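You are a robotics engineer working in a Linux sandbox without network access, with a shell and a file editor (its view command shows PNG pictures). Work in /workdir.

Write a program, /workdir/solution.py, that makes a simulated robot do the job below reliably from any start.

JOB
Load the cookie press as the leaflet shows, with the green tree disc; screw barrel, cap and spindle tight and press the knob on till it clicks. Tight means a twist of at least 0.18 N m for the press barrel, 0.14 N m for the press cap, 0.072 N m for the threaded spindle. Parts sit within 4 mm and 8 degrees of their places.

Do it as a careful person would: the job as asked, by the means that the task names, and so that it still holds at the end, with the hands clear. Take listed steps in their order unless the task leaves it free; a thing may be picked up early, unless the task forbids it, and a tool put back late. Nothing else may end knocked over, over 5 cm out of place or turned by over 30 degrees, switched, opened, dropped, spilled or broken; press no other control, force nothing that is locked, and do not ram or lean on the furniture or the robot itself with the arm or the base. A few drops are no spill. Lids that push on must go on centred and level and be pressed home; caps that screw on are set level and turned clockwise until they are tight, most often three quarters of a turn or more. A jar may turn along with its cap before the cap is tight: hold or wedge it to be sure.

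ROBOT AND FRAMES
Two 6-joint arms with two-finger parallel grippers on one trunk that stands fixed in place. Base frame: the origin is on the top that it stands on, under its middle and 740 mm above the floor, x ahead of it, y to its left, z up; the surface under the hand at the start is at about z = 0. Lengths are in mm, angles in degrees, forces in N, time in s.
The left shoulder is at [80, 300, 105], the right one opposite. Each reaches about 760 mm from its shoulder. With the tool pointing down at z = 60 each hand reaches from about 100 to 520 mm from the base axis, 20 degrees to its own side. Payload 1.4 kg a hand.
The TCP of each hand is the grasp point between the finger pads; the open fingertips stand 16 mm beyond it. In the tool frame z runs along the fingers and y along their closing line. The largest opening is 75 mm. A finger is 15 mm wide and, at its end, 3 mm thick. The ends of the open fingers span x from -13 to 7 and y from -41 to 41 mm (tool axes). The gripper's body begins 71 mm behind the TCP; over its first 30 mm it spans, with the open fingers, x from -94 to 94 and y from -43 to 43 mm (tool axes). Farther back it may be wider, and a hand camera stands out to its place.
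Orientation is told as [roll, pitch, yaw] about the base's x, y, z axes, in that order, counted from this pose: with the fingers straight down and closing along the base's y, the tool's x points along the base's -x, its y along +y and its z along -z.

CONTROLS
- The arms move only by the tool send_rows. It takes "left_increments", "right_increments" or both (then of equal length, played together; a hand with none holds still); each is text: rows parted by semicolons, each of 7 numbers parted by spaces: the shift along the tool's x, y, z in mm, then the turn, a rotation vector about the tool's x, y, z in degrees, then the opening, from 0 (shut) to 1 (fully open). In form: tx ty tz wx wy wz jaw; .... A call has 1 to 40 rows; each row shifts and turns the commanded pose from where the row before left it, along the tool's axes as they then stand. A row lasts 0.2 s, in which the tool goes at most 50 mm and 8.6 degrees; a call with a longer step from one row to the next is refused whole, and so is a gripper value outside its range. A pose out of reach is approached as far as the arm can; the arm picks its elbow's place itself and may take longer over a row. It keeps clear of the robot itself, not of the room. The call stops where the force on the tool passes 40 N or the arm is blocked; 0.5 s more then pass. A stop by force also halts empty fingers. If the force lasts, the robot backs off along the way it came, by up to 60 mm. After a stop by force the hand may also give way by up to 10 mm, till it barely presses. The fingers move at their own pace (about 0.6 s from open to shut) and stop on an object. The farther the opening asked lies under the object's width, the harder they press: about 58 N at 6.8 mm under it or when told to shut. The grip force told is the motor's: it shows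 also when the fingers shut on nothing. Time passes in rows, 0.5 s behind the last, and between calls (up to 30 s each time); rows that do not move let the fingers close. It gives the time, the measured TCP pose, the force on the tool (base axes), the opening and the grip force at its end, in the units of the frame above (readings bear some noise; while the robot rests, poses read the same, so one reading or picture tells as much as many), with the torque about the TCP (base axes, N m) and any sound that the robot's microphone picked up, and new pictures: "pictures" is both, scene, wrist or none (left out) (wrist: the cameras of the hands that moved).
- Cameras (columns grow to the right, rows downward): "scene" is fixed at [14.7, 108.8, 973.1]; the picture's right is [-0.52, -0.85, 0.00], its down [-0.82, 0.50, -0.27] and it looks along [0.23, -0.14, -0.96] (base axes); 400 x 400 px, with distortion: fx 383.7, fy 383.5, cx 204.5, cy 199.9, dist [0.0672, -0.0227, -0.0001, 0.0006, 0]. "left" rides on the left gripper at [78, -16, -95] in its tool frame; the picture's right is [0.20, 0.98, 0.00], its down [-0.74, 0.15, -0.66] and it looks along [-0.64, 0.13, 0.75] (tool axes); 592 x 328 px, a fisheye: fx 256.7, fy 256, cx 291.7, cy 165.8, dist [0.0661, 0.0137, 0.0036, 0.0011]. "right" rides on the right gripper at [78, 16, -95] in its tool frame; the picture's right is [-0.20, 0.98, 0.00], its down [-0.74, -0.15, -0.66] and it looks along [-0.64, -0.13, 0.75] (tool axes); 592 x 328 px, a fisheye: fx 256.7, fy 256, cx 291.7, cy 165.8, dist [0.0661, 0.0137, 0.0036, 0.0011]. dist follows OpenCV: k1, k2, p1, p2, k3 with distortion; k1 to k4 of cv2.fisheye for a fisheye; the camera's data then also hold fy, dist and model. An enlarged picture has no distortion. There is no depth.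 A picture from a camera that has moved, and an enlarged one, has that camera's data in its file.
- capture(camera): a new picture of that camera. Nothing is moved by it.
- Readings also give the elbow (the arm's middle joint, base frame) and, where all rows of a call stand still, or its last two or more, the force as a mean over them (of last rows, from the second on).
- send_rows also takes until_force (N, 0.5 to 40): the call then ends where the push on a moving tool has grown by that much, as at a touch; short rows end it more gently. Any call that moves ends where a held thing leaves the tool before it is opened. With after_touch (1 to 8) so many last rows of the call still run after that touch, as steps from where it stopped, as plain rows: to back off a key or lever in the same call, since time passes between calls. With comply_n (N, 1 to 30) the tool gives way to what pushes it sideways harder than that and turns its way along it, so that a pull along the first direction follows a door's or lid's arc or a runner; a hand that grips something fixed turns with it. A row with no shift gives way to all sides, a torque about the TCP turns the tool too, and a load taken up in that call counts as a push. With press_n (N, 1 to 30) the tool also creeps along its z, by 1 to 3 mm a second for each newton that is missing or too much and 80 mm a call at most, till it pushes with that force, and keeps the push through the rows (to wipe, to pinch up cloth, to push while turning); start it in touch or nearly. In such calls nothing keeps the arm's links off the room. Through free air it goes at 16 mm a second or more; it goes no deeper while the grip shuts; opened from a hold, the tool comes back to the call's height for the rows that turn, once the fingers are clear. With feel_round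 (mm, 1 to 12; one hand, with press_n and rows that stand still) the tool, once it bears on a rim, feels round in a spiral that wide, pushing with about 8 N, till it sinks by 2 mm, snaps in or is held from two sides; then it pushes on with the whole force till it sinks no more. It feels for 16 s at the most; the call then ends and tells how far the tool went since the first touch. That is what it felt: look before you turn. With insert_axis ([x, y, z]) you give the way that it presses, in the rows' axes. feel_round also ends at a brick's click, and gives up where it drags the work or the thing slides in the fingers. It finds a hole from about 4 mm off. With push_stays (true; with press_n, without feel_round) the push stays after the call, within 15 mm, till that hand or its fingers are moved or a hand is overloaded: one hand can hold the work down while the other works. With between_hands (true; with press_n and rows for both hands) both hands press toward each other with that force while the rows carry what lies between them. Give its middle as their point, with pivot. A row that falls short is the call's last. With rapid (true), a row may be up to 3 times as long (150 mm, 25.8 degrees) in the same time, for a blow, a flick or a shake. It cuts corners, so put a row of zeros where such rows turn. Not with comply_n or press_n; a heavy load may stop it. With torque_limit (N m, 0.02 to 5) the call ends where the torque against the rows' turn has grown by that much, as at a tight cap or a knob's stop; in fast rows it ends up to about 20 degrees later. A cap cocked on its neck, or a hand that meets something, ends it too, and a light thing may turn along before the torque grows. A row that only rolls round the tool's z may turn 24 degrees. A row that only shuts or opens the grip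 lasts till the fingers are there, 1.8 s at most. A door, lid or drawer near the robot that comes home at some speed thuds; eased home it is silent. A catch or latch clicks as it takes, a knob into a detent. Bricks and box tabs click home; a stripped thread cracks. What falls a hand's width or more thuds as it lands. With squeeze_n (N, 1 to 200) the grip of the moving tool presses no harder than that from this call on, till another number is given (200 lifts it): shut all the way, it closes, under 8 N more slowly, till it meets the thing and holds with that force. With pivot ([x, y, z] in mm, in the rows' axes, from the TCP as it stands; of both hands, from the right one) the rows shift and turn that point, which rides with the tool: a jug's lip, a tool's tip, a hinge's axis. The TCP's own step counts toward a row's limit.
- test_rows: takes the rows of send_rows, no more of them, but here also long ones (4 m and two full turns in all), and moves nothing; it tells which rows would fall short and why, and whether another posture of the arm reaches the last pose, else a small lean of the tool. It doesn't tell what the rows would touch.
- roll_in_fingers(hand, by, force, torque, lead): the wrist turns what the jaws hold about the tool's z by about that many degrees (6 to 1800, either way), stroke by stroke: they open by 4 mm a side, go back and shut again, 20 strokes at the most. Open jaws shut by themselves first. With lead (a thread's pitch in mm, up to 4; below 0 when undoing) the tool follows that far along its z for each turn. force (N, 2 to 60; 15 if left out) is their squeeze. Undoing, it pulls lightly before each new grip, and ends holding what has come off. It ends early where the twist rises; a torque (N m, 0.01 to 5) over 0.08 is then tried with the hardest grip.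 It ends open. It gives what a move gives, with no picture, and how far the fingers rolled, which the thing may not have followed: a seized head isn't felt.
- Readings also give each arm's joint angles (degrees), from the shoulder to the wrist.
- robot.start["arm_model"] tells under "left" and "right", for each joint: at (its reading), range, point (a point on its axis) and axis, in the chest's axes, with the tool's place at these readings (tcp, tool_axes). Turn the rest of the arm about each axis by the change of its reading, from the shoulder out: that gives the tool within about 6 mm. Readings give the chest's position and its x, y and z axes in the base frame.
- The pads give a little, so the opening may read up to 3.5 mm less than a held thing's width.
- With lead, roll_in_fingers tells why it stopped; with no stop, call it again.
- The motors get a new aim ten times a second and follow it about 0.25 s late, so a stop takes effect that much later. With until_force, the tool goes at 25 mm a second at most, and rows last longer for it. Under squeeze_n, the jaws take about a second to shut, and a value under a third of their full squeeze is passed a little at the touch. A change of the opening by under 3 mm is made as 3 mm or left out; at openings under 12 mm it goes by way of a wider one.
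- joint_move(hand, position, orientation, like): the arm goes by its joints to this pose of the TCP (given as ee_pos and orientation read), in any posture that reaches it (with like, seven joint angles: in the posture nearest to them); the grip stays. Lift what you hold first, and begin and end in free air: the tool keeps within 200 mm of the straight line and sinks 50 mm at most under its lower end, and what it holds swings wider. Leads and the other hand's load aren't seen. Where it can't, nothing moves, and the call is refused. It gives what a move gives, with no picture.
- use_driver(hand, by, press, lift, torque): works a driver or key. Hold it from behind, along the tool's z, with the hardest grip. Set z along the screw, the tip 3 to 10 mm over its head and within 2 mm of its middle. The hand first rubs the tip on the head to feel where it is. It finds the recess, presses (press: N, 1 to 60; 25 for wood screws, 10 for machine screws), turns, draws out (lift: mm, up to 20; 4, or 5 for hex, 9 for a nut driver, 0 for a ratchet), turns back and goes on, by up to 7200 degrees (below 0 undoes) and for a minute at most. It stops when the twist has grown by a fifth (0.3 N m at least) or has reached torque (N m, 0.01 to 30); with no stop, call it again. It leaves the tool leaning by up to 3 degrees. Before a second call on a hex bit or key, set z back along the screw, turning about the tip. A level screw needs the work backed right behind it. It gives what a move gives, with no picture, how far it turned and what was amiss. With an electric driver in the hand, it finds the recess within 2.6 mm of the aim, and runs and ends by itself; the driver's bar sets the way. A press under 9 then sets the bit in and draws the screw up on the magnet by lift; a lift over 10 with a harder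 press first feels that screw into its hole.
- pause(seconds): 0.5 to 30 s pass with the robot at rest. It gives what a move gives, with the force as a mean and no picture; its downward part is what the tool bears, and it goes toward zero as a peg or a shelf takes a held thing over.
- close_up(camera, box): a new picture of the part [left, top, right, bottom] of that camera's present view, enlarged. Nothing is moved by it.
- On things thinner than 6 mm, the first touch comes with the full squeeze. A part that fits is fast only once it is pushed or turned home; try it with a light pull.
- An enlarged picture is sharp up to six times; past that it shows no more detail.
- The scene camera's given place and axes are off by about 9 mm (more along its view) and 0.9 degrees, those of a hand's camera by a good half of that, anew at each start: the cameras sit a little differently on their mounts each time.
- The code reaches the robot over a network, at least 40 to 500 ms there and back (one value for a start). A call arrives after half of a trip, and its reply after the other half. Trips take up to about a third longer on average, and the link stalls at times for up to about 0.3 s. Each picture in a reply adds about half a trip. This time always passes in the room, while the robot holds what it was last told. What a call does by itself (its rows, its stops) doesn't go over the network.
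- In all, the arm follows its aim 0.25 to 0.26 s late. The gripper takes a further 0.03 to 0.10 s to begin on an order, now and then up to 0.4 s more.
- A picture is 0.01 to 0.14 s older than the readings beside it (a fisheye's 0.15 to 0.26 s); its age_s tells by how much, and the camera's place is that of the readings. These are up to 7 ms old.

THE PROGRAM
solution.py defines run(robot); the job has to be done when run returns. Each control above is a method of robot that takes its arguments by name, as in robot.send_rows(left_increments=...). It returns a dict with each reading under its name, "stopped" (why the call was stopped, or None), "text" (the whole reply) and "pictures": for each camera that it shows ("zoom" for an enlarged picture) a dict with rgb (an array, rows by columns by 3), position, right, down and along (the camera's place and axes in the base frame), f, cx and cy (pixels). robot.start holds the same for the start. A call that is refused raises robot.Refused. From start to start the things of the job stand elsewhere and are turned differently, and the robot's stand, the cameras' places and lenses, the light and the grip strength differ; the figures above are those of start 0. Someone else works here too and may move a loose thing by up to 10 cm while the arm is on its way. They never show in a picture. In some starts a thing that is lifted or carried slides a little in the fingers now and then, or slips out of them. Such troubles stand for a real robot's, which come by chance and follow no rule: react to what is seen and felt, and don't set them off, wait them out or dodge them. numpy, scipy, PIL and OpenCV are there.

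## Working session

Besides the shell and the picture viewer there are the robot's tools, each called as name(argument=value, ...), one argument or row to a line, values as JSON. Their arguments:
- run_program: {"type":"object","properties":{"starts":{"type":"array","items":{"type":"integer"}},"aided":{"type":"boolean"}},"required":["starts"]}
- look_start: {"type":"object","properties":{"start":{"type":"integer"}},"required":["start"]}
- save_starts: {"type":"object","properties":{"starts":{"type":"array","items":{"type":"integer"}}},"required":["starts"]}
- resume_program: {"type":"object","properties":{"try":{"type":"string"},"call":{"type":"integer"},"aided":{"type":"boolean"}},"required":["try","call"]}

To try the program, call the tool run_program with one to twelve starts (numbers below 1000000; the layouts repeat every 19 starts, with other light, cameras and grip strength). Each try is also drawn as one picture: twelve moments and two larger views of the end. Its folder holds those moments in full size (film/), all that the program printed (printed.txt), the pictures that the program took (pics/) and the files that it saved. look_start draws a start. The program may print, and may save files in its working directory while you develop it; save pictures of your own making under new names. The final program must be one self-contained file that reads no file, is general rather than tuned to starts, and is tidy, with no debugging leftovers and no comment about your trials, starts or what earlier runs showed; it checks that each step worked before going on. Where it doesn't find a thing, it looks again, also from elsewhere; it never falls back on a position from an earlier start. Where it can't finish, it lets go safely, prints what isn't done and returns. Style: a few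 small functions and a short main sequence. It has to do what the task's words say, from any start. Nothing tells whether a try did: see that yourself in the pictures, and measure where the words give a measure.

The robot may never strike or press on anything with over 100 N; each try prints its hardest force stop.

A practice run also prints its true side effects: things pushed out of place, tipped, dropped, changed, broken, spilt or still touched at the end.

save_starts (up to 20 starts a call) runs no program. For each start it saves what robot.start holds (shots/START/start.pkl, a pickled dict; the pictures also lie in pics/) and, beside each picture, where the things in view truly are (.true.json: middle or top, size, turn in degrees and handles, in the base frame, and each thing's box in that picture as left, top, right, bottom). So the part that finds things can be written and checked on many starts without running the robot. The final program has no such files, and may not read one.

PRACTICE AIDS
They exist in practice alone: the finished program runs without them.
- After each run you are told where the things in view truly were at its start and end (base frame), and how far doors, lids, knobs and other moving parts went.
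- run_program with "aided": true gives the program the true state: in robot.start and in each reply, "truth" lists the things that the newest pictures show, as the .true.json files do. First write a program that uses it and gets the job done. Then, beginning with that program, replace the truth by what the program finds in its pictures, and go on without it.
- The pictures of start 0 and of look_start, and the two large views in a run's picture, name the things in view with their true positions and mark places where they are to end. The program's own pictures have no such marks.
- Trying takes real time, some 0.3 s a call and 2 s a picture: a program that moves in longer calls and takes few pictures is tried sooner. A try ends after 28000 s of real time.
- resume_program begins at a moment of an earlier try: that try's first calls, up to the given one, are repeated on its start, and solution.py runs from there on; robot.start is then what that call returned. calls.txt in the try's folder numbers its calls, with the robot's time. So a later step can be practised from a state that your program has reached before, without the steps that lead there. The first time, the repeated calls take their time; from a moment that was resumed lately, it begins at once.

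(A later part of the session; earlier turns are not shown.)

```bash
cd /workdir; cat src/c_calib.py src/e_fit.py src/f_find.py
```

```text
# ---------------------------------------------------------------- calibration

FINGERTIPS = np.array([[5.3, -38.6, 15.0], [5.3, 38.6, 15.0]])     # open, in the tool's frame


def matched_rays(views):
    """For pairs of views, the rays to the features that both show."""
    sift, matcher = cv2.SIFT_create(900, contrastThreshold=0.015), cv2.BFMatcher()
    features = []
    for view in views:
        points, looks = sift.detectAndCompute(cv2.cvtColor(view.rgb, cv2.COLOR_RGB2GRAY), None)
        features.append((view.rays(np.array([p.pt for p in points]) - 0.25), looks))
    for i, j in itertools.combinations(range(len(views)), 2):
        pairs = [(m.queryIdx, m.trainIdx) for m, rival in matcher.knnMatch(features[i][1], features[j][1], k=2)
                 if m.distance < 0.72 * rival.distance]
        pairs = np.array(pairs, int).reshape(-1, 2)
        a, b = features[i][0][pairs[:, 0]], features[j][0][pairs[:, 1]]
        moved = angle(a, b) > 1
        if moved.sum() >= 15:
            yield i, j, a[moved], b[moved]


def fingertip_rays(views):
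    """Rays to the tips of the open fingers, which stay dark and in place while the hand moves."""
    view, zoom = views[0], 4
    grey = np.percentile([v.rgb[..., 0] for v in views], 75, axis=0).astype(np.float32)
    grey = cv2.resize(grey, None, fx=zoom, fy=zoom, interpolation=cv2.INTER_CUBIC)
    rays = []
    for tip in FINGERTIPS:
        end, root = view.project(carry(view.tool, np.array([tip, tip - 15 * UP])))
        corner = ((end - 40) * zoom).astype(int)
        patch = grey[corner[1]:corner[1] + 80 * zoom, corner[0]:corner[0] + 80 * zoom]
        dark = patch < (np.percentile(patch, 4) + np.median(patch)) / 2
        labels = ndimage.label(dark)[0]
        finger = labels == np.bincount(labels[-1][labels[-1] > 0], minlength=1).argmax()
        pixels = (np.argwhere(finger)[:, ::-1] + corner + 0.5) / zoom - 0.5
        reach = pixels @ unit(end - root)
        rays.append(view.rays(pixels[reach > reach.max() - 1.2].mean(0)))
    return np.array(rays)


def calibrate(arms, views):
    """Finds each arm's joint offsets and camera mount, such that all views agree.

    The unknowns are six offsets and six mount errors an arm, and each view's play in the joints.
    """
    pairs = list(matched_rays(views))
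    if len(pairs) < 2 * len(views):
        raise Trouble("the hand cameras show too little to calibrate the arms by")
    tips = [fingertip_rays([v for v in views if v.arm is arm]) for arm in arms]
    mounts = [arm.mount for arm in arms]
    spread = np.concatenate([[1.5, 0.7, 1, 2.5, 2.5, 2.5, 5, 5, 5, 0.5, 0.5, 0.5]] * len(arms)
                            + [[0.12, 0.08, 0.1, 0.2, 0.2, 0.2]] * len(views))
    owner = [arms.index(view.arm) for view in views]
    columns = [np.r_[12 * k:12 * k + 12, 12 * len(arms) + 6 * i + np.arange(6)] for i, k in enumerate(owner)]

    def mount(k, x):
        return pose(mounts[k][:3, 3] + x[..., 6:9], turn(x[..., 9:12]) @ mounts[k][:3, :3])

    def nudged(x):
        return x + 1e-3 * np.eye(len(x) + 1, len(x), -1)

    def add(where, misses, tolerance, weight):
        slope = (misses[1:] - misses[0]) / 1e-3
        weighted = slope * weight / (1 + (misses[0] / tolerance) ** 2) ** 2
        np.add.at(curvature, np.ix_(where, where), weighted @ slope.T)
        np.add.at(gradient, where, weighted @ misses[0])

    x = np.zeros(len(spread))
    for tolerance in np.r_[np.geomspace(4, 0.2, 12), 0.2, 0.2]:
        curvature, gradient = np.diag(spread ** -2), x / spread ** 2
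        frames = []
        for view, k, where in zip(views, owner, columns):
            y = nudged(x[where])
            frames.append(view.arm.links.forward(view.q + y[:, :6] + y[:, 12:])[0] @ mount(k, y))
        for i, j, a, b in pairs:
            one, other = frames[i][np.r_[0:19, [0] * 18]], frames[j][np.r_[[0] * 19, 1:19]]
            base = unit(other[:, None, :3, 3] - one[:, None, :3, 3])
            a, b = a @ np.swapaxes(one[:, :3, :3], 1, 2), b @ np.swapaxes(other[:, :3, :3], 1, 2)
            gap = np.sum(np.cross(a, b) * base, -1) / np.hypot(norm(np.cross(a, base)), norm(np.cross(b, base)))
            add(np.r_[columns[i], columns[j]], np.degrees(gap), tolerance, 0.3 / tolerance ** 2)
        for k, seen in enumerate(tips):
            where = np.arange(12 * k, 12 * k + 12)
            expected = unit(carry(np.linalg.inv(mount(k, nudged(x[where]))), FINGERTIPS))
            add(where, np.degrees(expected - seen).reshape(13, -1), 10 * tolerance, 40)
        x -= np.linalg.solve(curvature, gradient)
    for k, arm in enumerate(arms):
        arm.offsets, arm.mount = x[12 * k:12 * k + 6], mount(k, x[12 * k:12 * k + 12])
    for i, view in enumerate(views):
        view.q = view.q + x[columns[i][12:]]
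        view.place()


# ---------------------------------------------------------------- fitting parts to pictures

BINS = 81       # offsets at which an edge is looked for
# The least match of each part where an enlarged picture shows it.
SEEN = {"ring": 0.18, "disc": 0.23, "barrel": 0.18, "dough": 0.27, "piston": 0.26, "cap": 0.33, "spindle": 0.18,
        "knob": 0.24}


def evidence(part, view, others, reach):
    """For each edge point that the view shows: how the picture changes across it, within reach mm.

    Returns the edge strengths by offset, the points, and the directions of the offsets.
    """
    points, directions = part.edges(view.eye, 2.0)
    seen = view.clear(view.project(points))
    for body in dict.fromkeys([part, *others]):
        if seen.any():
            seen[seen] = ~body.hides(points[seen], view.eye)
    points, directions = points[seen], directions[seen]
    dent = part.frame[:3, :3] @ part.dent
    points = points - np.outer((points - part.at(0)) @ dent, unit(dent))
    pixels, normals = view.project(points), unit(np.cross(directions, view.eye - points))
    if not len(points):
        return np.zeros((0, BINS)), points, normals
    square = unit(view.project(points + directions) - pixels) @ [[0, 1], [-1, 0]]
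    scale = np.sum((view.project(points + normals) - pixels) * square, -1)
    spots = pixels[:, None] + (square * scale[:, None])[:, None] * np.linspace(-reach, reach, BINS)[:, None]
    blur = max(np.median(np.abs(scale)) * reach / 16, 0.6 * view.grain)
    gx, gy = (cv2.remap(slope, spots.astype(np.float32), None, cv2.INTER_LINEAR) for slope in view.slopes(blur))
    crossing = norm(gx * square[:, None, :1] + gy * square[:, None, 1:])
    running = norm(gy * square[:, None, :1] - gx * square[:, None, 1:])
    strength = np.maximum(crossing - 1.5 * running, 0) * view.clear(spots)
    return np.sqrt(strength / (strength + 0.15)), points, normals


def match(parts, views, others, reach):
    """How well the parts' edges meet those in the views, against what lies within reach mm of them."""
    strength = np.concatenate([evidence(part, view, [*parts, *others], reach)[0] for part in parts for view in views])
    middle = strength[:, BINS // 2 - 6:BINS // 2 + 7]
    return np.sum(middle.max(1) - np.median(strength, 1)) / (len(strength) + 25 * len(views))


def fit(parts, views, shift, tilt, pivot, others=(), rounds=(1, 0.5, 0.25, 0.12)):
    """Moves parts, as one body, to where their edges best meet those in the views.

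    They may lie off by about shift along and tilt about the pivot's axes.
    """
    spread, random = np.r_[shift * np.ones(3), tilt * np.ones(3)] + 1e-3, np.random.default_rng(0)
    size = max(norm(part.middle - pivot[:3, 3]) + max(part.height / 2, part.radius) for part in parts)
    gone = np.zeros(6)
    for share in rounds:
        scatter = spread * share
        reach = max(2.5 * scatter[:3].max() + np.radians(scatter[3:].max()) * size, 1.5)
        found = [evidence(part, view, [*parts, *others], reach) for part in parts for view in views]
        strength, points, normals = map(np.concatenate, zip(*found))
        if len(strength) < 20:
            return
        table = np.pad(strength - np.percentile(strength, 30, axis=1, keepdims=True), ((0, 0), (1, 1)))
        levers = np.radians(np.cross(points - pivot[:3, 3], normals))
        slopes = np.c_[normals @ pivot[:3, :3], levers @ pivot[:3, :3]] * (BINS - 1) / 2 / reach
        step, cover = np.zeros(6), np.diag(scatter ** 2)
        for _ in range(8):
            steps = random.multivariate_normal(step, cover, 400, method="eigh")
            bins = np.clip(steps @ slopes.T + (BINS + 2) / 2, 0, BINS + 1).astype(int)
            merit = table[np.arange(len(table)), bins].mean(1)
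            best = steps[np.argsort(merit - 0.002 * np.sum(((gone + steps) / spread) ** 2, -1))[-30:]]
            step, cover = best.mean(0), np.cov(best.T) + 0.05 * cover
        gone += step
        motion = pivot @ pose(step[:3], turn(step[3:])) @ np.linalg.inv(pivot)
        pivot = motion @ pivot
        for part in parts:
            part.frame = motion @ part.frame


def sight(parts, views, shift, tilt, pivot, others):
    """Fits parts to enlarged pictures, first close by and then farther off. False if these don't show them."""
    start = [part.frame for part in parts]
    best, carried = (SEEN[parts[0].name], start), np.linalg.inv(start[0]) @ pivot
    for scale in (1, 3):
        if scale > 1:
            fit(parts, views, scale * np.array(shift), scale * np.array(tilt), pivot, others, (1, 0.6, 0.35))
        fit(parts, views, shift, tilt, parts[0].frame @ carried, others)
        gone = np.linalg.solve(pivot, parts[0].frame @ carried)[:3, 3]
        merit = match(parts, views, others, 3) - 0.01 * norm(gone / shift) - 0.005 * (scale - 1)
        best = max(best, (merit, [part.frame for part in parts]), key=lambda option: option[0])
        for part, frame in zip(parts, start):
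            part.frame = frame
    for part, frame in zip(parts, best[1]):
        part.frame = frame
    return best[1] is not start


# ---------------------------------------------------------------- finding things

# Colours against the table's wood: the mean and the spread of brightness and two hues.
LOOKS = {
    "green": [(-0.4, -1.15, 0.2), (0.3, 0.25, 0.12)],
    "yellow": [(0, -0.5, 0.8), (0.3, 0.15, 0.22)],
    "red": [(-0.5, 1.25, -0.18), (0.3, 0.28, 0.1)],
    "orange": [(-0.8, 0.42, 0.3), (0.35, 0.13, 0.16)],
    "cream": [(0, -0.105, 0.15), (0.3, 0.03, 0.09)],
    "grey": [(-0.3, 0.01, -0.16), (0.45, 0.035, 0.09)],
}
WOOD, PAPER = (0.25, 0.025, 0.06), (0.15, 0.025, 0.05)       # the spreads of the two backgrounds
COLOURS = {"disc": "green", "cross disc": "yellow", "star disc": "red", "knob": "red", "cap": "orange",
           "ring": "orange", "dough": "cream", "barrel": None, "piston": "grey", "spindle": "grey"}
SPARES = ("cross disc", "star disc")
VOXEL, CORNER, GRID = 4, np.array([80, -480, 2]), (120, 240, 32)
VOXELS = (np.moveaxis(np.indices(GRID), 0, -1) * VOXEL + CORNER).astype(np.float32)
RESTS = [UP, -UP] + [turn(yaw * UP) @ turn(tilt * Y) @ UP for tilt, step in ((45, 45), (90, 15))
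                     for yaw in range(0, 360, step)]


def backgrounds(view, table):
    """The pixels that look toward the table's top, and those that look toward the leaflet."""
    rays = view.rays(np.indices(view.rgb.shape[1::-1]).T) @ view.frame[:3, :3].T
    ground = view.eye + rays * (view.eye[2] / np.maximum(-rays[..., 2:], 1e-3))
    frame, half = table.leaflet
    eye, along = carry(np.linalg.inv(frame), view.eye), rays @ frame[:3, :3]
    face = eye + along * ((-half[0] - eye[0]) / np.maximum(along[..., :1], 1e-3))
    paper = np.all(np.abs(face[..., 1:]) < half[1:] + [10, 5], -1) & (carry(frame, face)[..., 2] > 0)
    top = np.all((ground[..., :2] > [20, -600]) & (ground[..., :2] < [600, 600]), -1) & ~paper
    return top & ~view.fingers, paper & ~view.fingers


def colour_shares(view, top, paper):
    """For each pixel, how likely it has each of the looks."""
    tones = cv2.GaussianBlur(view.tones, (0, 0), 0.8) - np.median(view.tones[top], axis=0)
    tones[..., 1] -= 0.65 * tones[..., 2]

    def odds(mean, spread):
        return np.exp(-np.sum(((tones - mean) / spread) ** 2, -1) / 2) / np.prod(spread)
    rivals = 3 + 3 * odds(0, WOOD)
    if paper.any():
        rivals += 30 * paper * odds(np.median(tones[paper], axis=0), PAPER)
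    looks = np.stack([odds(*look) for look in LOOKS.values()], -1)
    return (looks / (looks + rivals[..., None])).astype(np.float32)


def colour_votes(views, table):
    """For each look, in what share of the views each voxel over the table shows it."""
    votes, count = np.zeros((*GRID, len(LOOKS)), np.float32), np.full(GRID, 2, np.float32)
    for view in views:
        (top, paper), pixels = backgrounds(view, table), view.project(VOXELS)
        if top.sum() < 3000:
            continue
        seen = view.inside(pixels)
        columns, rows = np.moveaxis(np.where(seen[..., None], pixels + 0.5, 0).astype(int), -1, 0)
        seen &= (top | paper)[rows, columns]
        votes[seen] += colour_shares(view, top, paper)[rows[seen], columns[seen]]
        count += seen
    return dict(zip(LOOKS, np.moveaxis(votes / count[..., None], -1, 0)))


def peaks(score, count=4):
    """The best cells of a map of the table, as their scores and places."""
    for _ in range(count):
        cell = np.array(np.unravel_index(score.argmax(), score.shape))
        yield score.max(), np.append(CORNER[:2] + cell * VOXEL, 0)
        score[tuple(slice(max(k - 8, 0), k + 9) for k in cell)] = -1


def coloured_places(part, votes):
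    """Likely ways for a part to rest on the table: with its colour within it, and none of it around."""
    part.frame = pose(-part.height / 2 * UP)
    cloud = np.random.default_rng(0).uniform(-1, 1, (30000, 3)) * (np.array([part.radius] * 2 + [part.height / 2]) + 12)
    gap = part.gap(cloud)
    inner, outer = cloud[gap < 0][:150], cloud[(gap > 5) & (gap < 12)][:150]
    layers = np.pad(np.moveaxis(votes, 2, 0), ((0, 0), (20, 20), (20, 20)))

    def mean(points):
        cells = np.rint((points - CORNER * UP) / VOXEL).astype(int) + [20, 20, 0]
        cells = cells[(cells[:, 2] >= 0) & (cells[:, 2] < GRID[2])]
        return sum(layers[z, x:x + GRID[0], y:y + GRID[1]] for x, y, z in cells) / len(cells)

    for axis, floor in itertools.product(RESTS, (4, POST) if part.height < 5 else (6,)):
        frame = standing((0, 0, 0), axis)
        frame = lifted(frame, floor - carry(frame, inner)[:, 2].min())
        for score, place in peaks(mean(carry(frame, inner)) - mean(carry(frame, outer))):
            yield score * (1.5 if axis[2] == 1 else 1), pose(place) @ frame @ part.frame


def lying_places(part, views):
    """Likely places of a lying tube, which mirrors the table: each edge votes for the axis it would outline."""
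    votes, levels = np.zeros((2, 2, 24, *GRID[:2])), (part.radius, part.radius + BOARD)
    for view in views:
        gx, gy = (slope[..., 0] for slope in view.slopes(1.0))
        edge = cv2.Canny((1000 * gx).astype(np.int16), (1000 * gy).astype(np.int16), 50, 100, L2gradient=True) > 0
        edge &= ~view.fingers
        pixels = np.argwhere(edge)[:, ::-1]
        rays, beside = (view.rays(p) @ view.frame[:3, :3].T for p in (pixels, pixels + unit(np.c_[gy[edge], -gx[edge]])))
        normals = unit(np.cross(rays, beside))
        yaws = np.degrees(np.arctan2(normals[:, 0], -normals[:, 1])) % 180
        normals *= np.sign(np.sum(normals * np.cross(turn(yaws[:, None] * UP) @ X, rays), -1))[:, None]
        for k, side in np.ndindex(2, 2):
            start = view.eye + (2 * side - 1) * part.radius * normals
            far = (start[:, 2] - levels[k]) / np.maximum(-rays[:, 2], 1e-3)
            cells = ((start + rays * far[:, None] - CORNER)[:, :2] / VOXEL + 0.5)
            votes[k, side] += np.histogramdd(np.c_[yaws / 7.5, cells], [np.arange(n + 1) for n in votes.shape[2:]])[0]
    votes = ndimage.gaussian_filter1d(np.sqrt(votes), 0.6, 2, mode="wrap")
    cells = np.moveaxis(np.indices((33, 33)) - 16, 0, -1) * VOXEL
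    for k, j in np.ndindex(2, 24):
        axis = turn(7.5 * (j + 0.5) * UP) @ X
        off = cells @ np.cross(UP, axis)[:2]
        line = (np.abs(cells @ axis[:2]) < part.height / 2) * (np.exp(-off ** 2 / 12) - 0.35 * np.exp(-off ** 2 / 100))
        for score, place in peaks(np.minimum(*(cv2.filter2D(side, -1, line) for side in votes[k, :, j]))):
            yield score, standing(place + levels[k] * UP - part.height / 2 * axis, axis)


def best_views(part, views, count=8):
    def worth(view):
        return view.clear(view.project(outline([part]))).mean() / norm(view.eye - part.middle)
    return sorted(views, key=worth)[-count:]


def find(table, part, views, votes):
    """Stands a part where it best fits the views, and tells how well it does."""
    if part.name == "barrel":
        places, shift = lying_places(part, views), (2.5, 2.5, 10)
    else:
        votes = votes[COLOURS[part.name]].copy()
        votes[votes > 0.05] *= table.gap(VOXELS[votes > 0.05], table.stands) > 2
        if part.name in SPARES:
            votes *= norm(VOXELS - table.stands[0].middle) < 120
        places, shift = coloured_places(part, votes), (5, 5, 3)
    tried, options = [], [(0, -1, part.frame)]
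    for score, part.frame in sorted(places, key=lambda place: -place[0]):
        if len(tried) == 10 or (tried and score < 0.6 * options[1][1]):
            break
        if table.gap(part.middle[None], table.stands) > 8 and not any(
                norm(middle - part.middle) < 25 and abs(axis @ part.axis) > 0.8 for middle, axis in tried):
            tried.append((part.middle, part.axis))
            near = best_views(part, views)
            fit([part], near, shift, (3, 3, 0), part.centre, rounds=(1, 0.5))
            fit([part], near, 2, (8, 8, 0), part.centre, rounds=(1, 0.5, 0.25))
            options.append((match([part], near, [], 6), score, part.frame))
    merit, _, part.frame = max(options, key=lambda option: option[0] * option[1])
    return merit


def find_leaflet(views):
    """The box round the leaflet, from the features that lie in its leaning plane."""
    points = []
    for i, j, a, b in matched_rays(views):
        a, b, base = a @ views[i].frame[:3, :3].T, b @ views[j].frame[:3, :3].T, views[j].eye - views[i].eye
        square = np.cross(a, b)
        good = (np.abs(unit(square) @ base) < 2) & (norm(square) > 0.15)
        points.append((views[i].eye + a * (np.sum(np.cross(base, b) * square, -1) / norm(square) ** 2)[:, None])[good])
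    points = np.concatenate(points)
    points = points[np.all((points > [250, -500, 15]) & (points < [750, 500, 300]), -1)]
    trios = points[np.random.default_rng(0).integers(len(points), size=(500, 3))]
    normals = unit(np.cross(trios[:, 1] - trios[:, 0], trios[:, 2] - trios[:, 0]))
    near = np.abs(points @ normals.T - np.sum(normals * trios[:, 0], -1)) < 5
    points = points[near[:, (near.sum(0) * (np.abs(normals[:, 0]) > 0.5)).argmax()]]
    normal = np.linalg.svd(points - points.mean(0), full_matrices=False)[2][2]
    back = normal * np.sign(normal[0])
    side = unit(np.cross(UP, back))
    frame = pose(points.mean(0), np.column_stack([back, side, np.cross(back, side)]))
    ends = np.percentile((points - points.mean(0)) @ side, [0.5, 99.5])
    half = np.array([40, np.ptp(ends) / 2 + 25, 160])
    return frame @ pose([half[0] - 2, ends.mean(), half[2] - 10 - frame[2, 3] / frame[2, 2]]), half
```

```bash
cd /workdir; cat src/m_survey.py src/n_look.py; cat lg.sh; cat off.py
```

```text
# ---------------------------------------------------------------- survey

# For the left arm, mirrored for the right: the tool's x, y, z, yaw, pitch and lean.
LOOKOUTS = [(320, 300, 160, 0, 0, 0), (210, 330, 165, -80, 5, 12), (215, 280, 160, -10, 3, 0),
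            (250, 130, 160, -20, 0, 0), (220, 30, 170, -100, 5, 25), (160, 80, 270, -45, 35, 0),
            (220, 160, 190, 0, 40, -30), (260, 330, 270, -55, 35, 25)]
PARKING = (230, 350, 220, 10, 22, 0)


def station(arm, x, y, z, yaw, pitch, lean):
    return pose([x, y * arm.side, z], facing(yaw * arm.side, pitch, lean * arm.side))


def park(arms):
    for arm in arms:
        if not arm.parked:
            arm.travel(station(arm, *PARKING))
            arm.parked, arm.shun = True, None


def tour(arm, attempt):
    """Pictures from an arm's lookouts. These shift from one attempt to the next, and rise over what is in the way."""
    views, random = [], np.random.default_rng(attempt)
    for lookout in LOOKOUTS:
        lookout = lookout + min(attempt, 1) * random.uniform(-1, 1, 6) * [25, 25, 0, 15, 0, 0]
        for rise in (0, 50, 100):
            tool = station(arm, *lookout + rise * np.array([0, 0, 1, 0, 0.25, 0]))
            if arm.joints(tool)[1] > 1 and arm.clearance(arm.joints(tool)[0], arm.width) > 15:
                arm.travel(tool)
                views.append(arm.view(arm.robot.capture(camera=arm.name)["pictures"][arm.name]))
                break
    park([arm])
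    return views


def chart(table, views, but=(), missing=None):
    """Maps the parts that lie about. One that the views hardly show stays where it was, unless it is missed there."""
    votes, known = colour_votes(views, table), table.parts
    table.parts = {part.name: part for part in but if part} if known and known["ring"] in but else {}
    for name in COLOURS:
        part = known.get(name) or Part(name)
        before = part.frame
        if part not in but and find(table, part, views, votes) < 0.14 and before is not None and name != missing:
            part.frame = before
        table.parts[name] = part
        for stand, (owner, level) in zip(table.stands, (("disc", POST), ("spindle", BOARD))):
            upright = abs(part.axis[2]) > 0.95 and abs(outline([part])[:, 2].min() - level - 3) < 8
            if name == owner and part not in but and (upright or before is None):
                stand.frame = pose(part.middle * [1, 1, 0])
        if name == "ring":
            table.press = table.press or [part]
            table.stack(part.middle, part.height / 2)
            table.top = part.at(0)[2]
    table.floor = BOARD


def first_survey(arms, table):
    views = []
    for arm in arms:
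        arm.glide(pose([-10, 0, 150 - arm.aim[2, 3]]) @ arm.aim, 12)
        views += tour(arm, 0)
    calibrate(arms, views)
    table.leaflet = find_leaflet(views)
    chart(table, views)


def search(arms, table, name, attempt):
    """Surveys the table anew for a missing thing, well clear of where a missing press may stand."""
    fixtures = table.fixtures
    if name == "press":
        top = max(outline(table.press)[:, 2])
        table.fixtures = fixtures + [pillar("unknown", table.press[0].at(0), 120, top)]
    table.floor = TALLEST
    try:
        park(arms)
        views = [view for arm in arms for view in tour(arm, attempt)]
    finally:
        table.fixtures, table.floor = fixtures, BOARD
    placed = [arm.load for arm in arms] + table.press[int(name == "press"):]
    chart(table, views, placed, "ring" if name == "press" else name)


# ---------------------------------------------------------------- looking closely

Vantage = namedtuple("Vantage", "score arm tool")


def vantages(arms, parts, points, way, slant):
    """Poses for a hand's camera to see points of some parts from, at a slant to a direction, the best first."""
    middle, distance = (points.max(0) + points.min(0)) / 2, 125 + 0.7 * np.ptp(points, axis=0).max()
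    frames, options = pose(middle, facing(*grid(YAWS[::2], np.arange(-20, 61, 10), (-25, 0, 25)))), []
    for arm, back in itertools.product(arms, (0, 50, 100)):
        view = View(arm, arm.lens)
        spot = arm.mount[:3, 3] * [1, 0, 1] + (distance + back) * turn((-12 if arm.load else -28) * Y) @ UP
        tools = frames @ pose(-spot)
        lines = (tools @ arm.mount)[:, :3, 3] - middle
        off = np.abs(angle(lines, way) - slant)
        tools, lines, off = tools[off < 25], lines[off < 25], off[off < 25]
        free = arm.table.gap(middle + lines[:, None] * np.linspace(0.2, 1, 9)[:, None], [arm.load, *parts]).min(-1)
        score = np.minimum(np.minimum(arm.ease(tools, arm.span), free + 2), 20) - off / 2.5 - effort(arm, tools)
        score -= 25 * (1 - view.clear(view.project(carry(view.tool @ np.linalg.inv(tools), points[::4]))).mean(-1))
        options += map(Vantage, score - 4 * arm.parked - back / 20, itertools.repeat(arm), tools)
    return sorted(options, key=lambda option: -option.score)


def effort(arm, tools):
    return 0.015 * norm(turn_of(tools[:, :3, :3] @ arm.tool[:3, :3].T))


def go(arms, arm, tool):
    """Takes one hand to a pose, with the other out of its way."""
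    park([other for other in arms if other is not arm])
    arm.travel(tool)


def find_near(part, view, shift, tilt, others):
    """Fits a part to an enlarged picture as it should stand, or else leaning any way."""
    start, middle = part.frame, part.middle
    for lean in [np.zeros(3), *(20 * turn(YAWS[::10, None] * part.axis) @ start[:3, 0])]:
        part.frame = swing(middle, lean) @ start
        if sight([part], [view], shift, tilt, pose(middle), others):
            return
    part.frame = start
    raise Missing(part.name)


def find_exactly(arm, part):
    find_near(part, arm.zoom(outline([part]), 30), (3, 3, 1.8), 3, arm.table.around(part))


def find_press(table, views, height, but):
    """Finds the press without one part in enlarged pictures, most exactly about a height."""
    table.stack(np.append(table.press[0].at(0)[:2], table.top), 0)
    seen = sight(table.shell(but), views, (2.5, 2.5, 1.2), (0.4, 0.4, 0), table.seat(height), [but, *table.press])
    table.stack(table.press[0].at(height), height)
    table.top += 0.2 * np.clip(table.press[0].at(0)[2] - table.top, -2, 2)
    return seen


def rim_edge(part, view, radius, height):
    """How marked an edge there is at a radius of the barrel's end, once that end is fitted to the view."""
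    fit([part], [view], 1.5, (1, 1, 0), part.frame @ pose(height * UP))
    radii = np.arange(20, 24, 0.1)
    pixels = view.project(part.circle(radii, height))
    tones = cv2.remap(view.tones, pixels.astype(np.float32), None, cv2.INTER_LINEAR)
    steps = norm(np.gradient(ndimage.uniform_filter1d(tones, 3, 0), axis=0)) * view.clear(pixels).all(0)
    return (steps / (steps.max(0) + 0.01)).mean(1)[np.abs(radii - radius) < 0.25].max()


def right_way(arm, part):
    """Whether the barrel's top is where it is thought to be. That end alone is chamfered inside."""
    start, view = part.frame, arm.zoom(part.circle(part.radius, part.height))
    chamfered = rim_edge(part, view, 21.8, part.height)
    part.reverse()
    plain = rim_edge(part, view, 21, 0)
    part.frame = start
    return chamfered > plain


def tell_ends(arms, part):
    """Finds the barrel's foot, which alone takes the ring's thread."""
    foot, top = (vantages(arms, [part], part.circle(part.radius, height), way, 32)[0]
                 for height, way in ((0, -part.axis), (part.height, part.axis)))
    if foot.score > top.score:
        top = foot
        part.reverse()
    go(arms, top.arm, top.tool)
    find_exactly(top.arm, part)
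    if not right_way(top.arm, part):
        part.reverse()


def astray(table, part, height):
    """How far a part's foot is beside the press's axis, how far above a height, and how much it leans."""
    offset = part.at(0) - table.seat(height)[:3, 3]
    return norm(offset[:2]), offset[2], angle(part.axis, UP)


def colours(view, points):
    """The red, green and blue of those points that lie in the picture and beside the fingers."""
    columns, rows = np.rint(view.project(points)[view.clear(view.project(points))]).astype(int).T
    return view.rgb[rows, columns].T


def colour_shows(view, part, press):
    """Whether the disc or the dough lies in the press. The walls mirror them, so colour tells more than edges."""
    if part.name == "disc":
        rim, floor = (colours(view, press[0].circle(*circle)) for circle in ((26, 22), (19, 12)))
        return np.sum(rim[1] > rim[0]) <= 0.03 * rim.shape[1] and np.sum(floor[1] > floor[0]) > floor.shape[1] / 2
    top = part.circle(np.array([5, 10, 15]), part.height).reshape(-1, 3)
    red = colours(view, top[~press[-1].hides(top, view.eye)])[0]
    return np.sum(red > 0.55 * np.median(view.rgb[..., 0])) > 0.7 * len(red)


def inspect(arms, table, part):
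    """Checks that a part which the hand has left rests in the press. If not, it no longer counts to it."""
    place = PLACES[part.name]
    _, arm, tool = vantages(arms, table.press, outline(table.press), UP, place.slant)[0]
    go(arms, arm, tool)
    view = arm.zoom(outline(table.press))
    if not find_press(table, [view], place.rim, part):
        raise Missing("press")
    table.press.remove(part)
    if part.name not in ("disc", "dough"):
        find_near(part, view, (1, 1, 2), 0.5 if part.name in INNER else 2, table.press)
    elif not colour_shows(view, part, table.press):
        raise Missing(part.name)
    aside, above, lean = astray(table, part, place.rest)
    if part.name == "barrel" and above < -2.6 and not right_way(arm, part):
        part.reverse()
        raise Trouble("the barrel is upside down")
    if aside > 4.5 or above > 4 or lean > 6:
        raise Trouble(f"the {part.name} sits {above:.0f} mm high, {aside:.0f} mm aside and {lean:.0f} degrees askew")
    table.add(part, part.level)


# lg.sh RUN : compact log
sed "s/TRUTH ring/T/; s/  */ /g; s/\['stops so far[^]]*\]//" runs/$1/log.txt | cut -c1-${2:-200}
"""offline helpers"""
from dev import *
import glob, json, types
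from mont import mont, scatter
def tru(s): return truth({'truth':json.load(open(f'/workdir/shots/{s%19}/pics/000_scene.true.json'))['things']})
def survey(s):
    f=glob.glob(f'/workdir/runs/00[678]_start{s}/survey.pkl')[0]
    vs,st=pickle.load(open(f,'rb')); rb=types.SimpleNamespace(start=st)
    tb=Table(); arms=[Arm(rb,'left',tb),Arm(rb,'right',tb)]
    return arms,[thaw(d,arms[d['name']=='right']) for d in vs]
def calibrated(s):
    vs,st=pickle.load(open(f'/workdir/cal/{s}.pkl','rb')); rb=types.SimpleNamespace(start=st)
    tb=Table(); arms=[Arm(rb,'left',tb),Arm(rb,'right',tb)]; views=[thaw(d,arms[d['name']=='right']) for d in vs]
    for v in views: v.arm.offsets=v.offsets; v.arm.mount=v.mount
    return arms,views
import os
def ref_table(s,tb):
    P,G=pickle.load(open(f'/workdir/ref/{s}.pkl','rb')); T=tru(s)
    for n in P: tb.parts[n]=Part(n,frame=P[n])
    t=T['leaflet']; R=turn((t['yaw']+90)*UP); foot=np.array(t['centre'])*[1,1,0]-96*R[:,0]
    Rl=R@turn(25*Y); tb.leaflet=(G@pose(foot+Rl@[40,0,146],Rl),np.array([40,210,150]))
    for k in (-62,62): tb.fixtures.append(pillar('disc2',carry(G,(T['disc']['centre']+k*turn(T['disc']['yaw']*UP)@X)*[1,1,0]),24,24))
    return G
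def setup(robot):
    s=int(os.getcwd().split('start')[-1]); robot=Spy(robot)
    vs,st=pickle.load(open(f'/workdir/cal/{s}.pkl','rb')); tb=Table(); now=robot.start; robot.start=st
    arms=[Arm(robot,'left',tb),Arm(robot,'right',tb)]; robot.start=now
    for d in vs: a=arms[d['name']=='right']; a.offsets=d['offsets']; a.mount=d['mount']
    for a in arms: a.read(now); a.order=a.reading; a.goal=a.q
    ref_table(s,tb); watch(robot); return robot,arms,tb

def watch(robot):
    """log every single-view fit with an overlay"""
    plain=core.fit; count=[0]
    def fit(parts,views,*a,**k):
        f0=parts[0].frame.copy(); c0=parts[0].middle; m=plain(parts,views,*a,**k); p=parts[0]
        if len(views)<=2:
            count[0]+=1; name=f'f{robot.n:03d}_{count[0]:02d}_{p.name}'
            cv2.imwrite(name+'.jpg',draw(views[-1],parts,others=k.get('others',a[3] if len(a)>3 else ())),[1,90])
            log('  fit',name,round(m,2),'at',np.round(p.at(0),1),'moved',np.round(p.middle-c0,1),'tilt',round(angle(p.axis,UP),1),'by',round(angle(p.axis,f0[:3,2]),1))
        return m
    core.fit=fit
def rel(robot,*names):
    T=robot.truth; r=np.array(T['ring']['centre'])
    log('  TRUTH ring',r,T['ring']['yaw'],T['ring']['tilt'],*[f"{n} {np.array(T[n]['centre'])-r*[1,1,0]} yaw {T[n]['yaw']} tilt {T[n]['tilt']}" for n in names])

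def mark(robot,arms,tb,name,**extra):
    """checkpoint for resume_program"""
    keep=[(a.robot,a.reply,a.lens) for a in arms]
    for a in arms: a.robot=None; a.reply=None
    pickle.dump((arms,tb,robot.n,robot.truth,extra),open(f'{name}.pkl','wb'))
    for a,k in zip(arms,keep): a.robot,a.reply,a.lens=k
    log('MARK',name,robot.n); print('MARK',name,robot.n)
def resume(robot,path):
    robot=Spy(robot); arms,tb,robot.n,robot.truth,extra=pickle.load(open(f'/workdir/runs/{path}.pkl','rb'))
    for a in arms: a.robot=robot
    watch(robot); return robot,arms,tb
def trace():
    plain=Arm.send
    def send(a,postures,**k):
        r=plain(a,postures,**k); log('      order-q',postures[-1]-a.q,'goal-q',a.goal-a.q,'tcp miss',a.aim[:3,3]-a.tool[:3,3]); return r
    Arm.send=send

def torques():
    plain=Arm.send; f=open('tau.txt','w')
    def send(a,postures,**k):
        r=plain(a,postures,**k); T,P,A=a.links.forward(a.q)
        tau=np.cross(A,T[:3,3]-P)@a.force/1000+A@a.moment
        print(a.robot.n,*np.round(postures[-1]-a.q,3),*np.round(tau,3),file=f,flush=True); return r
    Arm.send=send

def picture(path):
    p=json.load(open(path+'.json')); p['rgb']=cv2.imread(path+'.png')[...,::-1].copy(); return p
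def state(run,step):
    arms,tb,n,tr=pickle.load(open(f'/workdir/runs/{run}/at_{step}.pkl','rb')); return arms,tb
def zooms(run):
    """call number -> picture path"""
    calls=[int(l.split()[0]) for l in open(f'/workdir/runs/{run}/calls.txt') if 'close_up' in l]
    return dict(zip(calls,sorted((f[:-4] for f in glob.glob(f'/workdir/runs/{run}/pics/*_zoom.png')),key=lambda f:int(os.path.basename(f).split('_')[0]))))
```

```bash
cd /workdir; cat dev.py; sh lg.sh 028_start27 220 | grep -v "^ #" | sed -n '/BARREL/,$p' | head -90
```

```text
"""dev harness: logs every call to log.txt and keeps replies in log.pkl"""
import sys; sys.path.insert(0,'/workdir')
import pickle, time, traceback, numpy as np
import core
from core import *
np.set_printoptions(precision=2,suppress=True,linewidth=220)
F=None
def log(*a):
    global F
    if F is None: F=open('log.txt','w')
    print(*a,file=F,flush=True)
def extra(r): return [l for l in r['text'].split('\n') if not l.startswith(('left_','right_','chest','clock')) and 'allow a turn' not in l and 'times; it has' not in l]
def short(n): return n.replace('press ','').replace('chilled ','').replace('threaded ','').replace('nose ','').replace(' log','').replace('tree ','')
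def truth(r): return {short(t['name']):t for t in r.get('truth',[])}
class Spy:
    def __init__(s,robot): s.robot=robot; s.start=robot.start; s.Refused=robot.Refused; s.n=0; s.clock=0; s.truth=truth(robot.start)
    def __getattr__(s,name):
        def call(**kw):
            r=getattr(s.robot,name)(**kw); s.n+=1; s.clock=r.get('clock',s.clock); s.truth.update(truth(r))
            h=[k[:-11] for k in kw if k.endswith('_increments')] or ([kw['hand']] if 'hand' in kw else [])
            o={k:v for k,v in kw.items() if not k.endswith('_increments') and k!='pictures'}
            if h:
                h=h[0]; n=kw.get(h+'_increments','').count(';')+1
                log(f' #{s.n} {s.clock} {h[0]} n{n}',o or '',r[h+'_ee_pos'],r[h+'_orientation'],'F',r.get(h+'_mean force',r[h+'_force']),r[h+'_moment'],'w',r[h+'_grip_width'],r[h+'_finger_force'],r['stopped'] or '',extra(r) or '')
            return r
        return call
def freeze(v):
    d={k:x for k,x in v.__dict__.items() if k not in ('tones','fingers','hues')}; a=d.pop('arm'); d['name']=a.name; d['offsets']=a.offsets; d['mount']=a.mount; return d
def thaw(d,arm=None):
    v=View.__new__(View); v.__dict__.update(d); v.arm=arm; v.grain=d.get('grain',1.0); return v

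def true_part(T,name,yawsign=1):
    t=T[name]; p=Part(name); c=np.array(t['centre'],float); ax=UP
    p.frame=standing(c-ax*p.height/2,ax); return p
def draw(view,parts,scale=1,col=(0,255,255),fing=False,others=()):
    im=cv2.resize(view.rgb[...,::-1].copy(),None,fx=scale,fy=scale,interpolation=cv2.INTER_CUBIC)
    if fing:
        m=cv2.resize(view.fingers.astype(np.uint8),None,fx=scale,fy=scale); cv2.drawContours(im,cv2.findContours(m,cv2.RETR_LIST,cv2.CHAIN_APPROX_NONE)[0],-1,(255,0,255),1)
    for p in parts:
        P,_=p.edges(view.eye,2.0); px=view.project(P); ok=view.clear(px)
        for b in [*parts,*others]: ok&=~b.hides(P,view.eye)
        for u in (px[ok]+0.5)*scale-0.5: cv2.circle(im,tuple(int(v) for v in u*8),6,col,-1,cv2.LINE_AA,3)
    return im
>> assemble 67 BARREL cpu 65
<< astray [147.9 28.1 90.3] | T [361. 121. 31.] t90 y117
<< vantages left score 18.1
<< vantages left score 7.1
 fit f069_020_barrel [0.34, 0.34] at [401.3 143.4 32.9] moved [0.7 1. 2.7] tilt 90.2 by 1.0 | T [361. 121. 31.] t90 y117
<< rim_edge 21.8 0.39
<< rim_edge 21 0.29
<< tell_ends axis [-0.88 -0.48 -0. ] | T [361. 121. 31.] t90 y117
<< stance left score 14.8 pitch 55 aside False
<< stance left score 14.8 pitch 55 aside False
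 fit f072_021_barrel [0.38, 0.37] at [401.4 141.3 30.2] moved [-0.2 -1.5 -1.4] tilt 88.8 by 1.6 | T [361. 121. 31.] t90 y117
!! barrel: the barrel is not where it should be
<< astray [247.3 79.2 88.7] | T [378. 110. 32.] t90 y-63
>> withdraw 78 left
>> withdraw 81 right
>> search 81 barrel
<< find cross disc 0.15
<< find star disc 0.20
<< find knob 0.17
<< find cap 0.24
<< find dough 0.32
<< find barrel 0.27
<< find piston 0.23
<< find spindle 0.29
<< chart ring [221. -27. 13.] t0 disc [221. -27. 13.] t0 cross disc [228. 96. 24.] t1 star disc [230. 220. 23.] t0 knob [ 382. -244. 15.] t15 cap [ 340. -105. 20.] t1 dough [330. 202. 46.] t1 barrel [371. 104. 30.] t91 p
<< astray [149.3 28.5 91. ] | T [379. 108. 31.] t90 y-62
<< vantages left score 15.7
<< vantages left score -4.2
 fit f121_022_barrel [0.33, 0.32] at [422.2 126.5 30.1] moved [3.4 0.4 0.9] tilt 89.2 by 0.4 | T [379. 108. 31.] t90 y-62
<< rim_edge 21.8 0.63
<< rim_edge 21 0.36
<< tell_ends axis [-0.91 -0.42 0.01] | T [379. 108. 31.] t90 y-62
<< stance left score 15.0 pitch 63 aside False
<< stance left score 15.0 pitch 63 aside False
 fit f124_023_barrel [0.37, 0.38] at [421.1 125.8 30.4] moved [-1.2 -0.5 0.7] tilt 88.9 by 0.4 | T [379. 108. 31.] t90 y-62
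 fit f131_024_barrel [0.42, 0.42] at [423.9 125.5 81.7] moved [ 1.3 -0.1 -0.9] tilt 89.8 by 1.1 | T [380. 107. 81.] t90 y-64
<< take left w 46.4 | T [380. 107. 81.] t90 y-64
>> put_in 131 barrel left
<< astray [ 2.5 24.5 0.8] | T [-2. 3. 94.] t1 y162
<< vantages right score 12.1
<< watcher right dist 250 slant 55 ease 26 side 18
 fit f135_025_ring [0.31, 0.33] at [217.8 -24.6 3.1] moved [-2.9 1.7 0.9] tilt 1.8 by 1.8 | T [229. -25. 11.] t0 y-68
 fit f135_026_barrel [0.47, 0.45] at [219.3 -25.7 44.8] moved [ 0.3 -0.2 0.2] tilt 0.4 by 0.2 | T [-2. 2. 95.] t1 y162
 fit f135_027_barrel [0.47, 0.46] at [219.1 -29.2 47.6] moved [-0.6 -3.5 2.8] tilt 0.1 by 0.5 | T [-2. 2. 95.] t1 y162
 fit f135_028_ring [0.31, 0.31] at [220.2 -28.3 2.8] moved [-0.6 -1.4 0.6] tilt 0.9 by 0.9 | T [229. -25. 11.] t0 y-68
<< look True est [-1.1 2.3 42. ] drift [ 2.7 2.6 -3.7] | T [-2. 2. 95.] t1 y162
<< astray [ 2.5 15. 0.4] | T [-2. 2. 95.] t1 y162
 fit f139_029_ring [0.36, 0.35] at [220.8 -24.6 0.5] moved [ 0.5 3.4 -2.4] tilt 0.3 by 0.3 | T [229. -25. 11.] t0 y-68
 fit f139_030_barrel [0.43, 0.43] at [218.8 -25.3 26.9] moved [-0.2 0.2 -0.2] tilt 0.8 by 0.1 | T [-3. 2. 78.] t1 y162
 fit f139_031_barrel [0.4, 0.4] at [218.4 -27.3 28.7] moved [-0.5 -2.2 1.8] tilt 0.9 by 0.3 | T [-3. 2. 78.] t1 y162
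 fit f139_032_ring [0.42, 0.42] at [220.4 -27.8 2.3] moved [ 0. 0.3 -0. ] tilt 0.4 by 0.4 | T [229. -25. 11.] t0 y-68
<< look True est [-1.7 2.4 24.5] drift [ 2.6 0.6 -3.1] | T [-3. 2. 78.] t1 y162
<< astray [ 2.9 -2.5 0.8] | T [-3. 2. 78.] t1 y162
 fit f143_033_ring [0.37, 0.37] at [220.5 -25.8 0.7] moved [ 0. 1.9 -1.6] tilt 0.4 by 0.4 | T [229. -25. 11.] t0 y-68
 fit f143_034_barrel [0.44, 0.43] at [218.3 -26.2 27.7] moved [0.2 0. 0.1] tilt 0.2 by 0.2 | T [-3. 1. 79.] t1 y162
 fit f143_035_barrel [0.41, 0.41] at [217.9 -28.2 29.5] moved [-0.5 -2. 1.7] tilt 0.2 by 0.1 | T [-3. 1. 79.] t1 y162
 fit f143_036_ring [0.43, 0.43] at [220.5 -27.9 2.1] moved [ 0. -0.2 -0.2] tilt 0.4 by 0.4 | T [229. -25. 11.] t0 y-68
<< look True est [-2.2 1.5 25.7] drift [ 2.9 0.6 -3.2] | T [-3. 1. 79.] t1 y162
<< astray [ 2.7 -1.3 0.2] | T [-3. 1. 79.] t1 y162
 fit f147_037_ring [0.36, 0.36] at [221.1 -25.8 0.7] moved [ 0.5 1.9 -1.4] tilt 0.1 by 0.1 | T [229. -25. 11.] t0 y-68
 fit f147_038_barrel [0.41, 0.4] at [220.1 -24.5 26.4] moved [-0.5 -0.4 -0.1] tilt 0.6 by 0.7 | T [-1. 4. 77.] t1 y163
 fit f147_039_barrel [0.4, 0.42] at [219.7 -25.5 27.1] moved [-0.6 -1.1 0.7] tilt 0.3 by 0.3 | T [-1. 4. 77.] t1 y163
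 fit f147_040_ring [0.38, 0.38] at [220.7 -27.7 2.3] moved [0.2 0.1 0.1] tilt 0.5 by 0.5 | T [229. -25. 11.] t0 y-68
<< look True est [-0.8 3.1 24. ] drift [ 2.7 -0.4 -2.5] | T [-1. 4. 77.] t1 y163
<< astray [ 3.2 -3. 0.6] | T [-1. 4. 77.] t1 y163
 fit f151_041_ring [0.37, 0.37] at [220.8 -26.8 1.4] moved [-0. 0.8 -1. ] tilt 0.3 by 0.3 | T [229. -25. 11.] t0 y-68
 fit f151_042_barrel [0.46, 0.46] at [219.5 -24.9 27.8] moved [0.6 0.3 0.2] tilt 1.0 by 0.9 | T [-2. 2. 79.] t1 y162
 fit f151_043_barrel [0.41, 0.41] at [219.3 -27.5 30.2] moved [-0.5 -2.8 2.4] tilt 1.3 by 0.4 | T [-2. 2. 79.] t1 y162
 fit f151_044_ring [0.43, 0.43] at [220.6 -28.1 2. ] moved [-0.2 -0.4 -0.3] tilt 0.4 by 0.4 | T [229. -25. 11.] t0 y-68
<< look True est [-1.1 3. 25.8] drift [ 2.9 1.3 -4. ] | T [-2. 2. 79.] t1 y162
<< astray [ 3.2 -1.2 1. ] | T [-2. 2. 79.] t1 y162
 fit f155_045_ring [0.37, 0.37] at [221.1 -25.2 -0.2] moved [ 0.5 2.8 -2.3] tilt 0.3 by 0.3 | T [229. -25. 11.] t0 y-68
 fit f155_046_barrel [0.43, 0.43] at [218.4 -26.5 26. ] moved [ 0.1 -0.2 -0.1] tilt 0.2 by 0.3 | T [-3. 2. 77.] t1 y162
 fit f155_047_barrel [0.4, 0.39] at [218.4 -28.5 27.9] moved [-0.3 -2.3 2. ] tilt 0.5 by 0.4 | T [-3. 2. 77.] t1 y162
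 fit f155_048_ring [0.41, 0.41] at [220.3 -28.7 2.1] moved [-0.3 -0.6 -0.2] tilt 0.5 by 0.5 | T [229. -25. 11.] t0 y-68
<< look True est [-1.9 2. 23.9] drift [ 2.4 0.4 -3.7] | T [-3. 2. 77.] t1 y162
<< astray [ 2.8 -3.1 0.2] | T [-3. 2. 77.] t1 y162
 fit f159_049_ring [0.35, 0.35] at [220.7 -26.2 0.1] moved [ 0.5 2.4 -2. ] tilt 0.4 by 0.4 | T [229. -25. 11.] t0 y-68
 fit f159_050_barrel [0.42, 0.42] at [218.7 -27.7 27. ] moved [-0.6 -0.3 -0.1] tilt 0.7 by 0.8 | T [-2. 1. 78.] t1 y162
 fit f159_051_barrel [0.4, 0.41] at [218.4 -28.9 27.9] moved [-0.4 -1.3 0.8] tilt 0.5 by 0.2 | T [-2. 1. 78.] t1 y162
 fit f159_052_ring [0.4, 0.4] at [220.4 -28. 2.2] moved [ 0.2 0.5 -0. ] tilt 0.7 by 0.7 | T [229. -25. 11.] t0 y-68
<< look True est [-2. 0.3 24.8] drift [ 2.1 -0.8 -2.5] | T [-2. 1. 78.] t1 y162
<< astray [ 2. -2.2 0.7] | T [-2. 1. 78.] t1 y162
<< astray [ 2. 24.8 0.7] | T [-2. 1. 78.] t1 y162
 fit f162_053_ring [0.3, 0.29] at [220.6 -28.4 2.1] moved [-0.1 -0.3 -0.1] tilt 0.4 by 0.4 | T [229. -25. 11.] t1 y-68
 fit f162_054_barrel [0.46, 0.46] at [220.3 -28.6 18.3] moved [0.2 0.2 0.2] tilt 0.7 by 0.2 | T [-1. 0. 70.] t1 y162
 fit f162_055_barrel [0.39, 0.39] at [220. -32.5 19.8] moved [-0.6 -3.9 1.5] tilt 0.8 by 0.4 | T [-1. 0. 70.] t1 y162
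 fit f162_056_ring [0.25, 0.31] at [220.5 -28.3 2.7] moved [-0.2 0.1 0.5] tilt 2.1 by 2.1 | T [229. -25. 11.] t1 y-68
<< look True est [-0.2 -1.1 15.5] drift [ 2.6 3.2 -3.9] | T [-1. 0. 70.] t1 y162
<< astray [ 1.1 -1.9 0.7] | T [-1. 0. 70.] t1 y162
```

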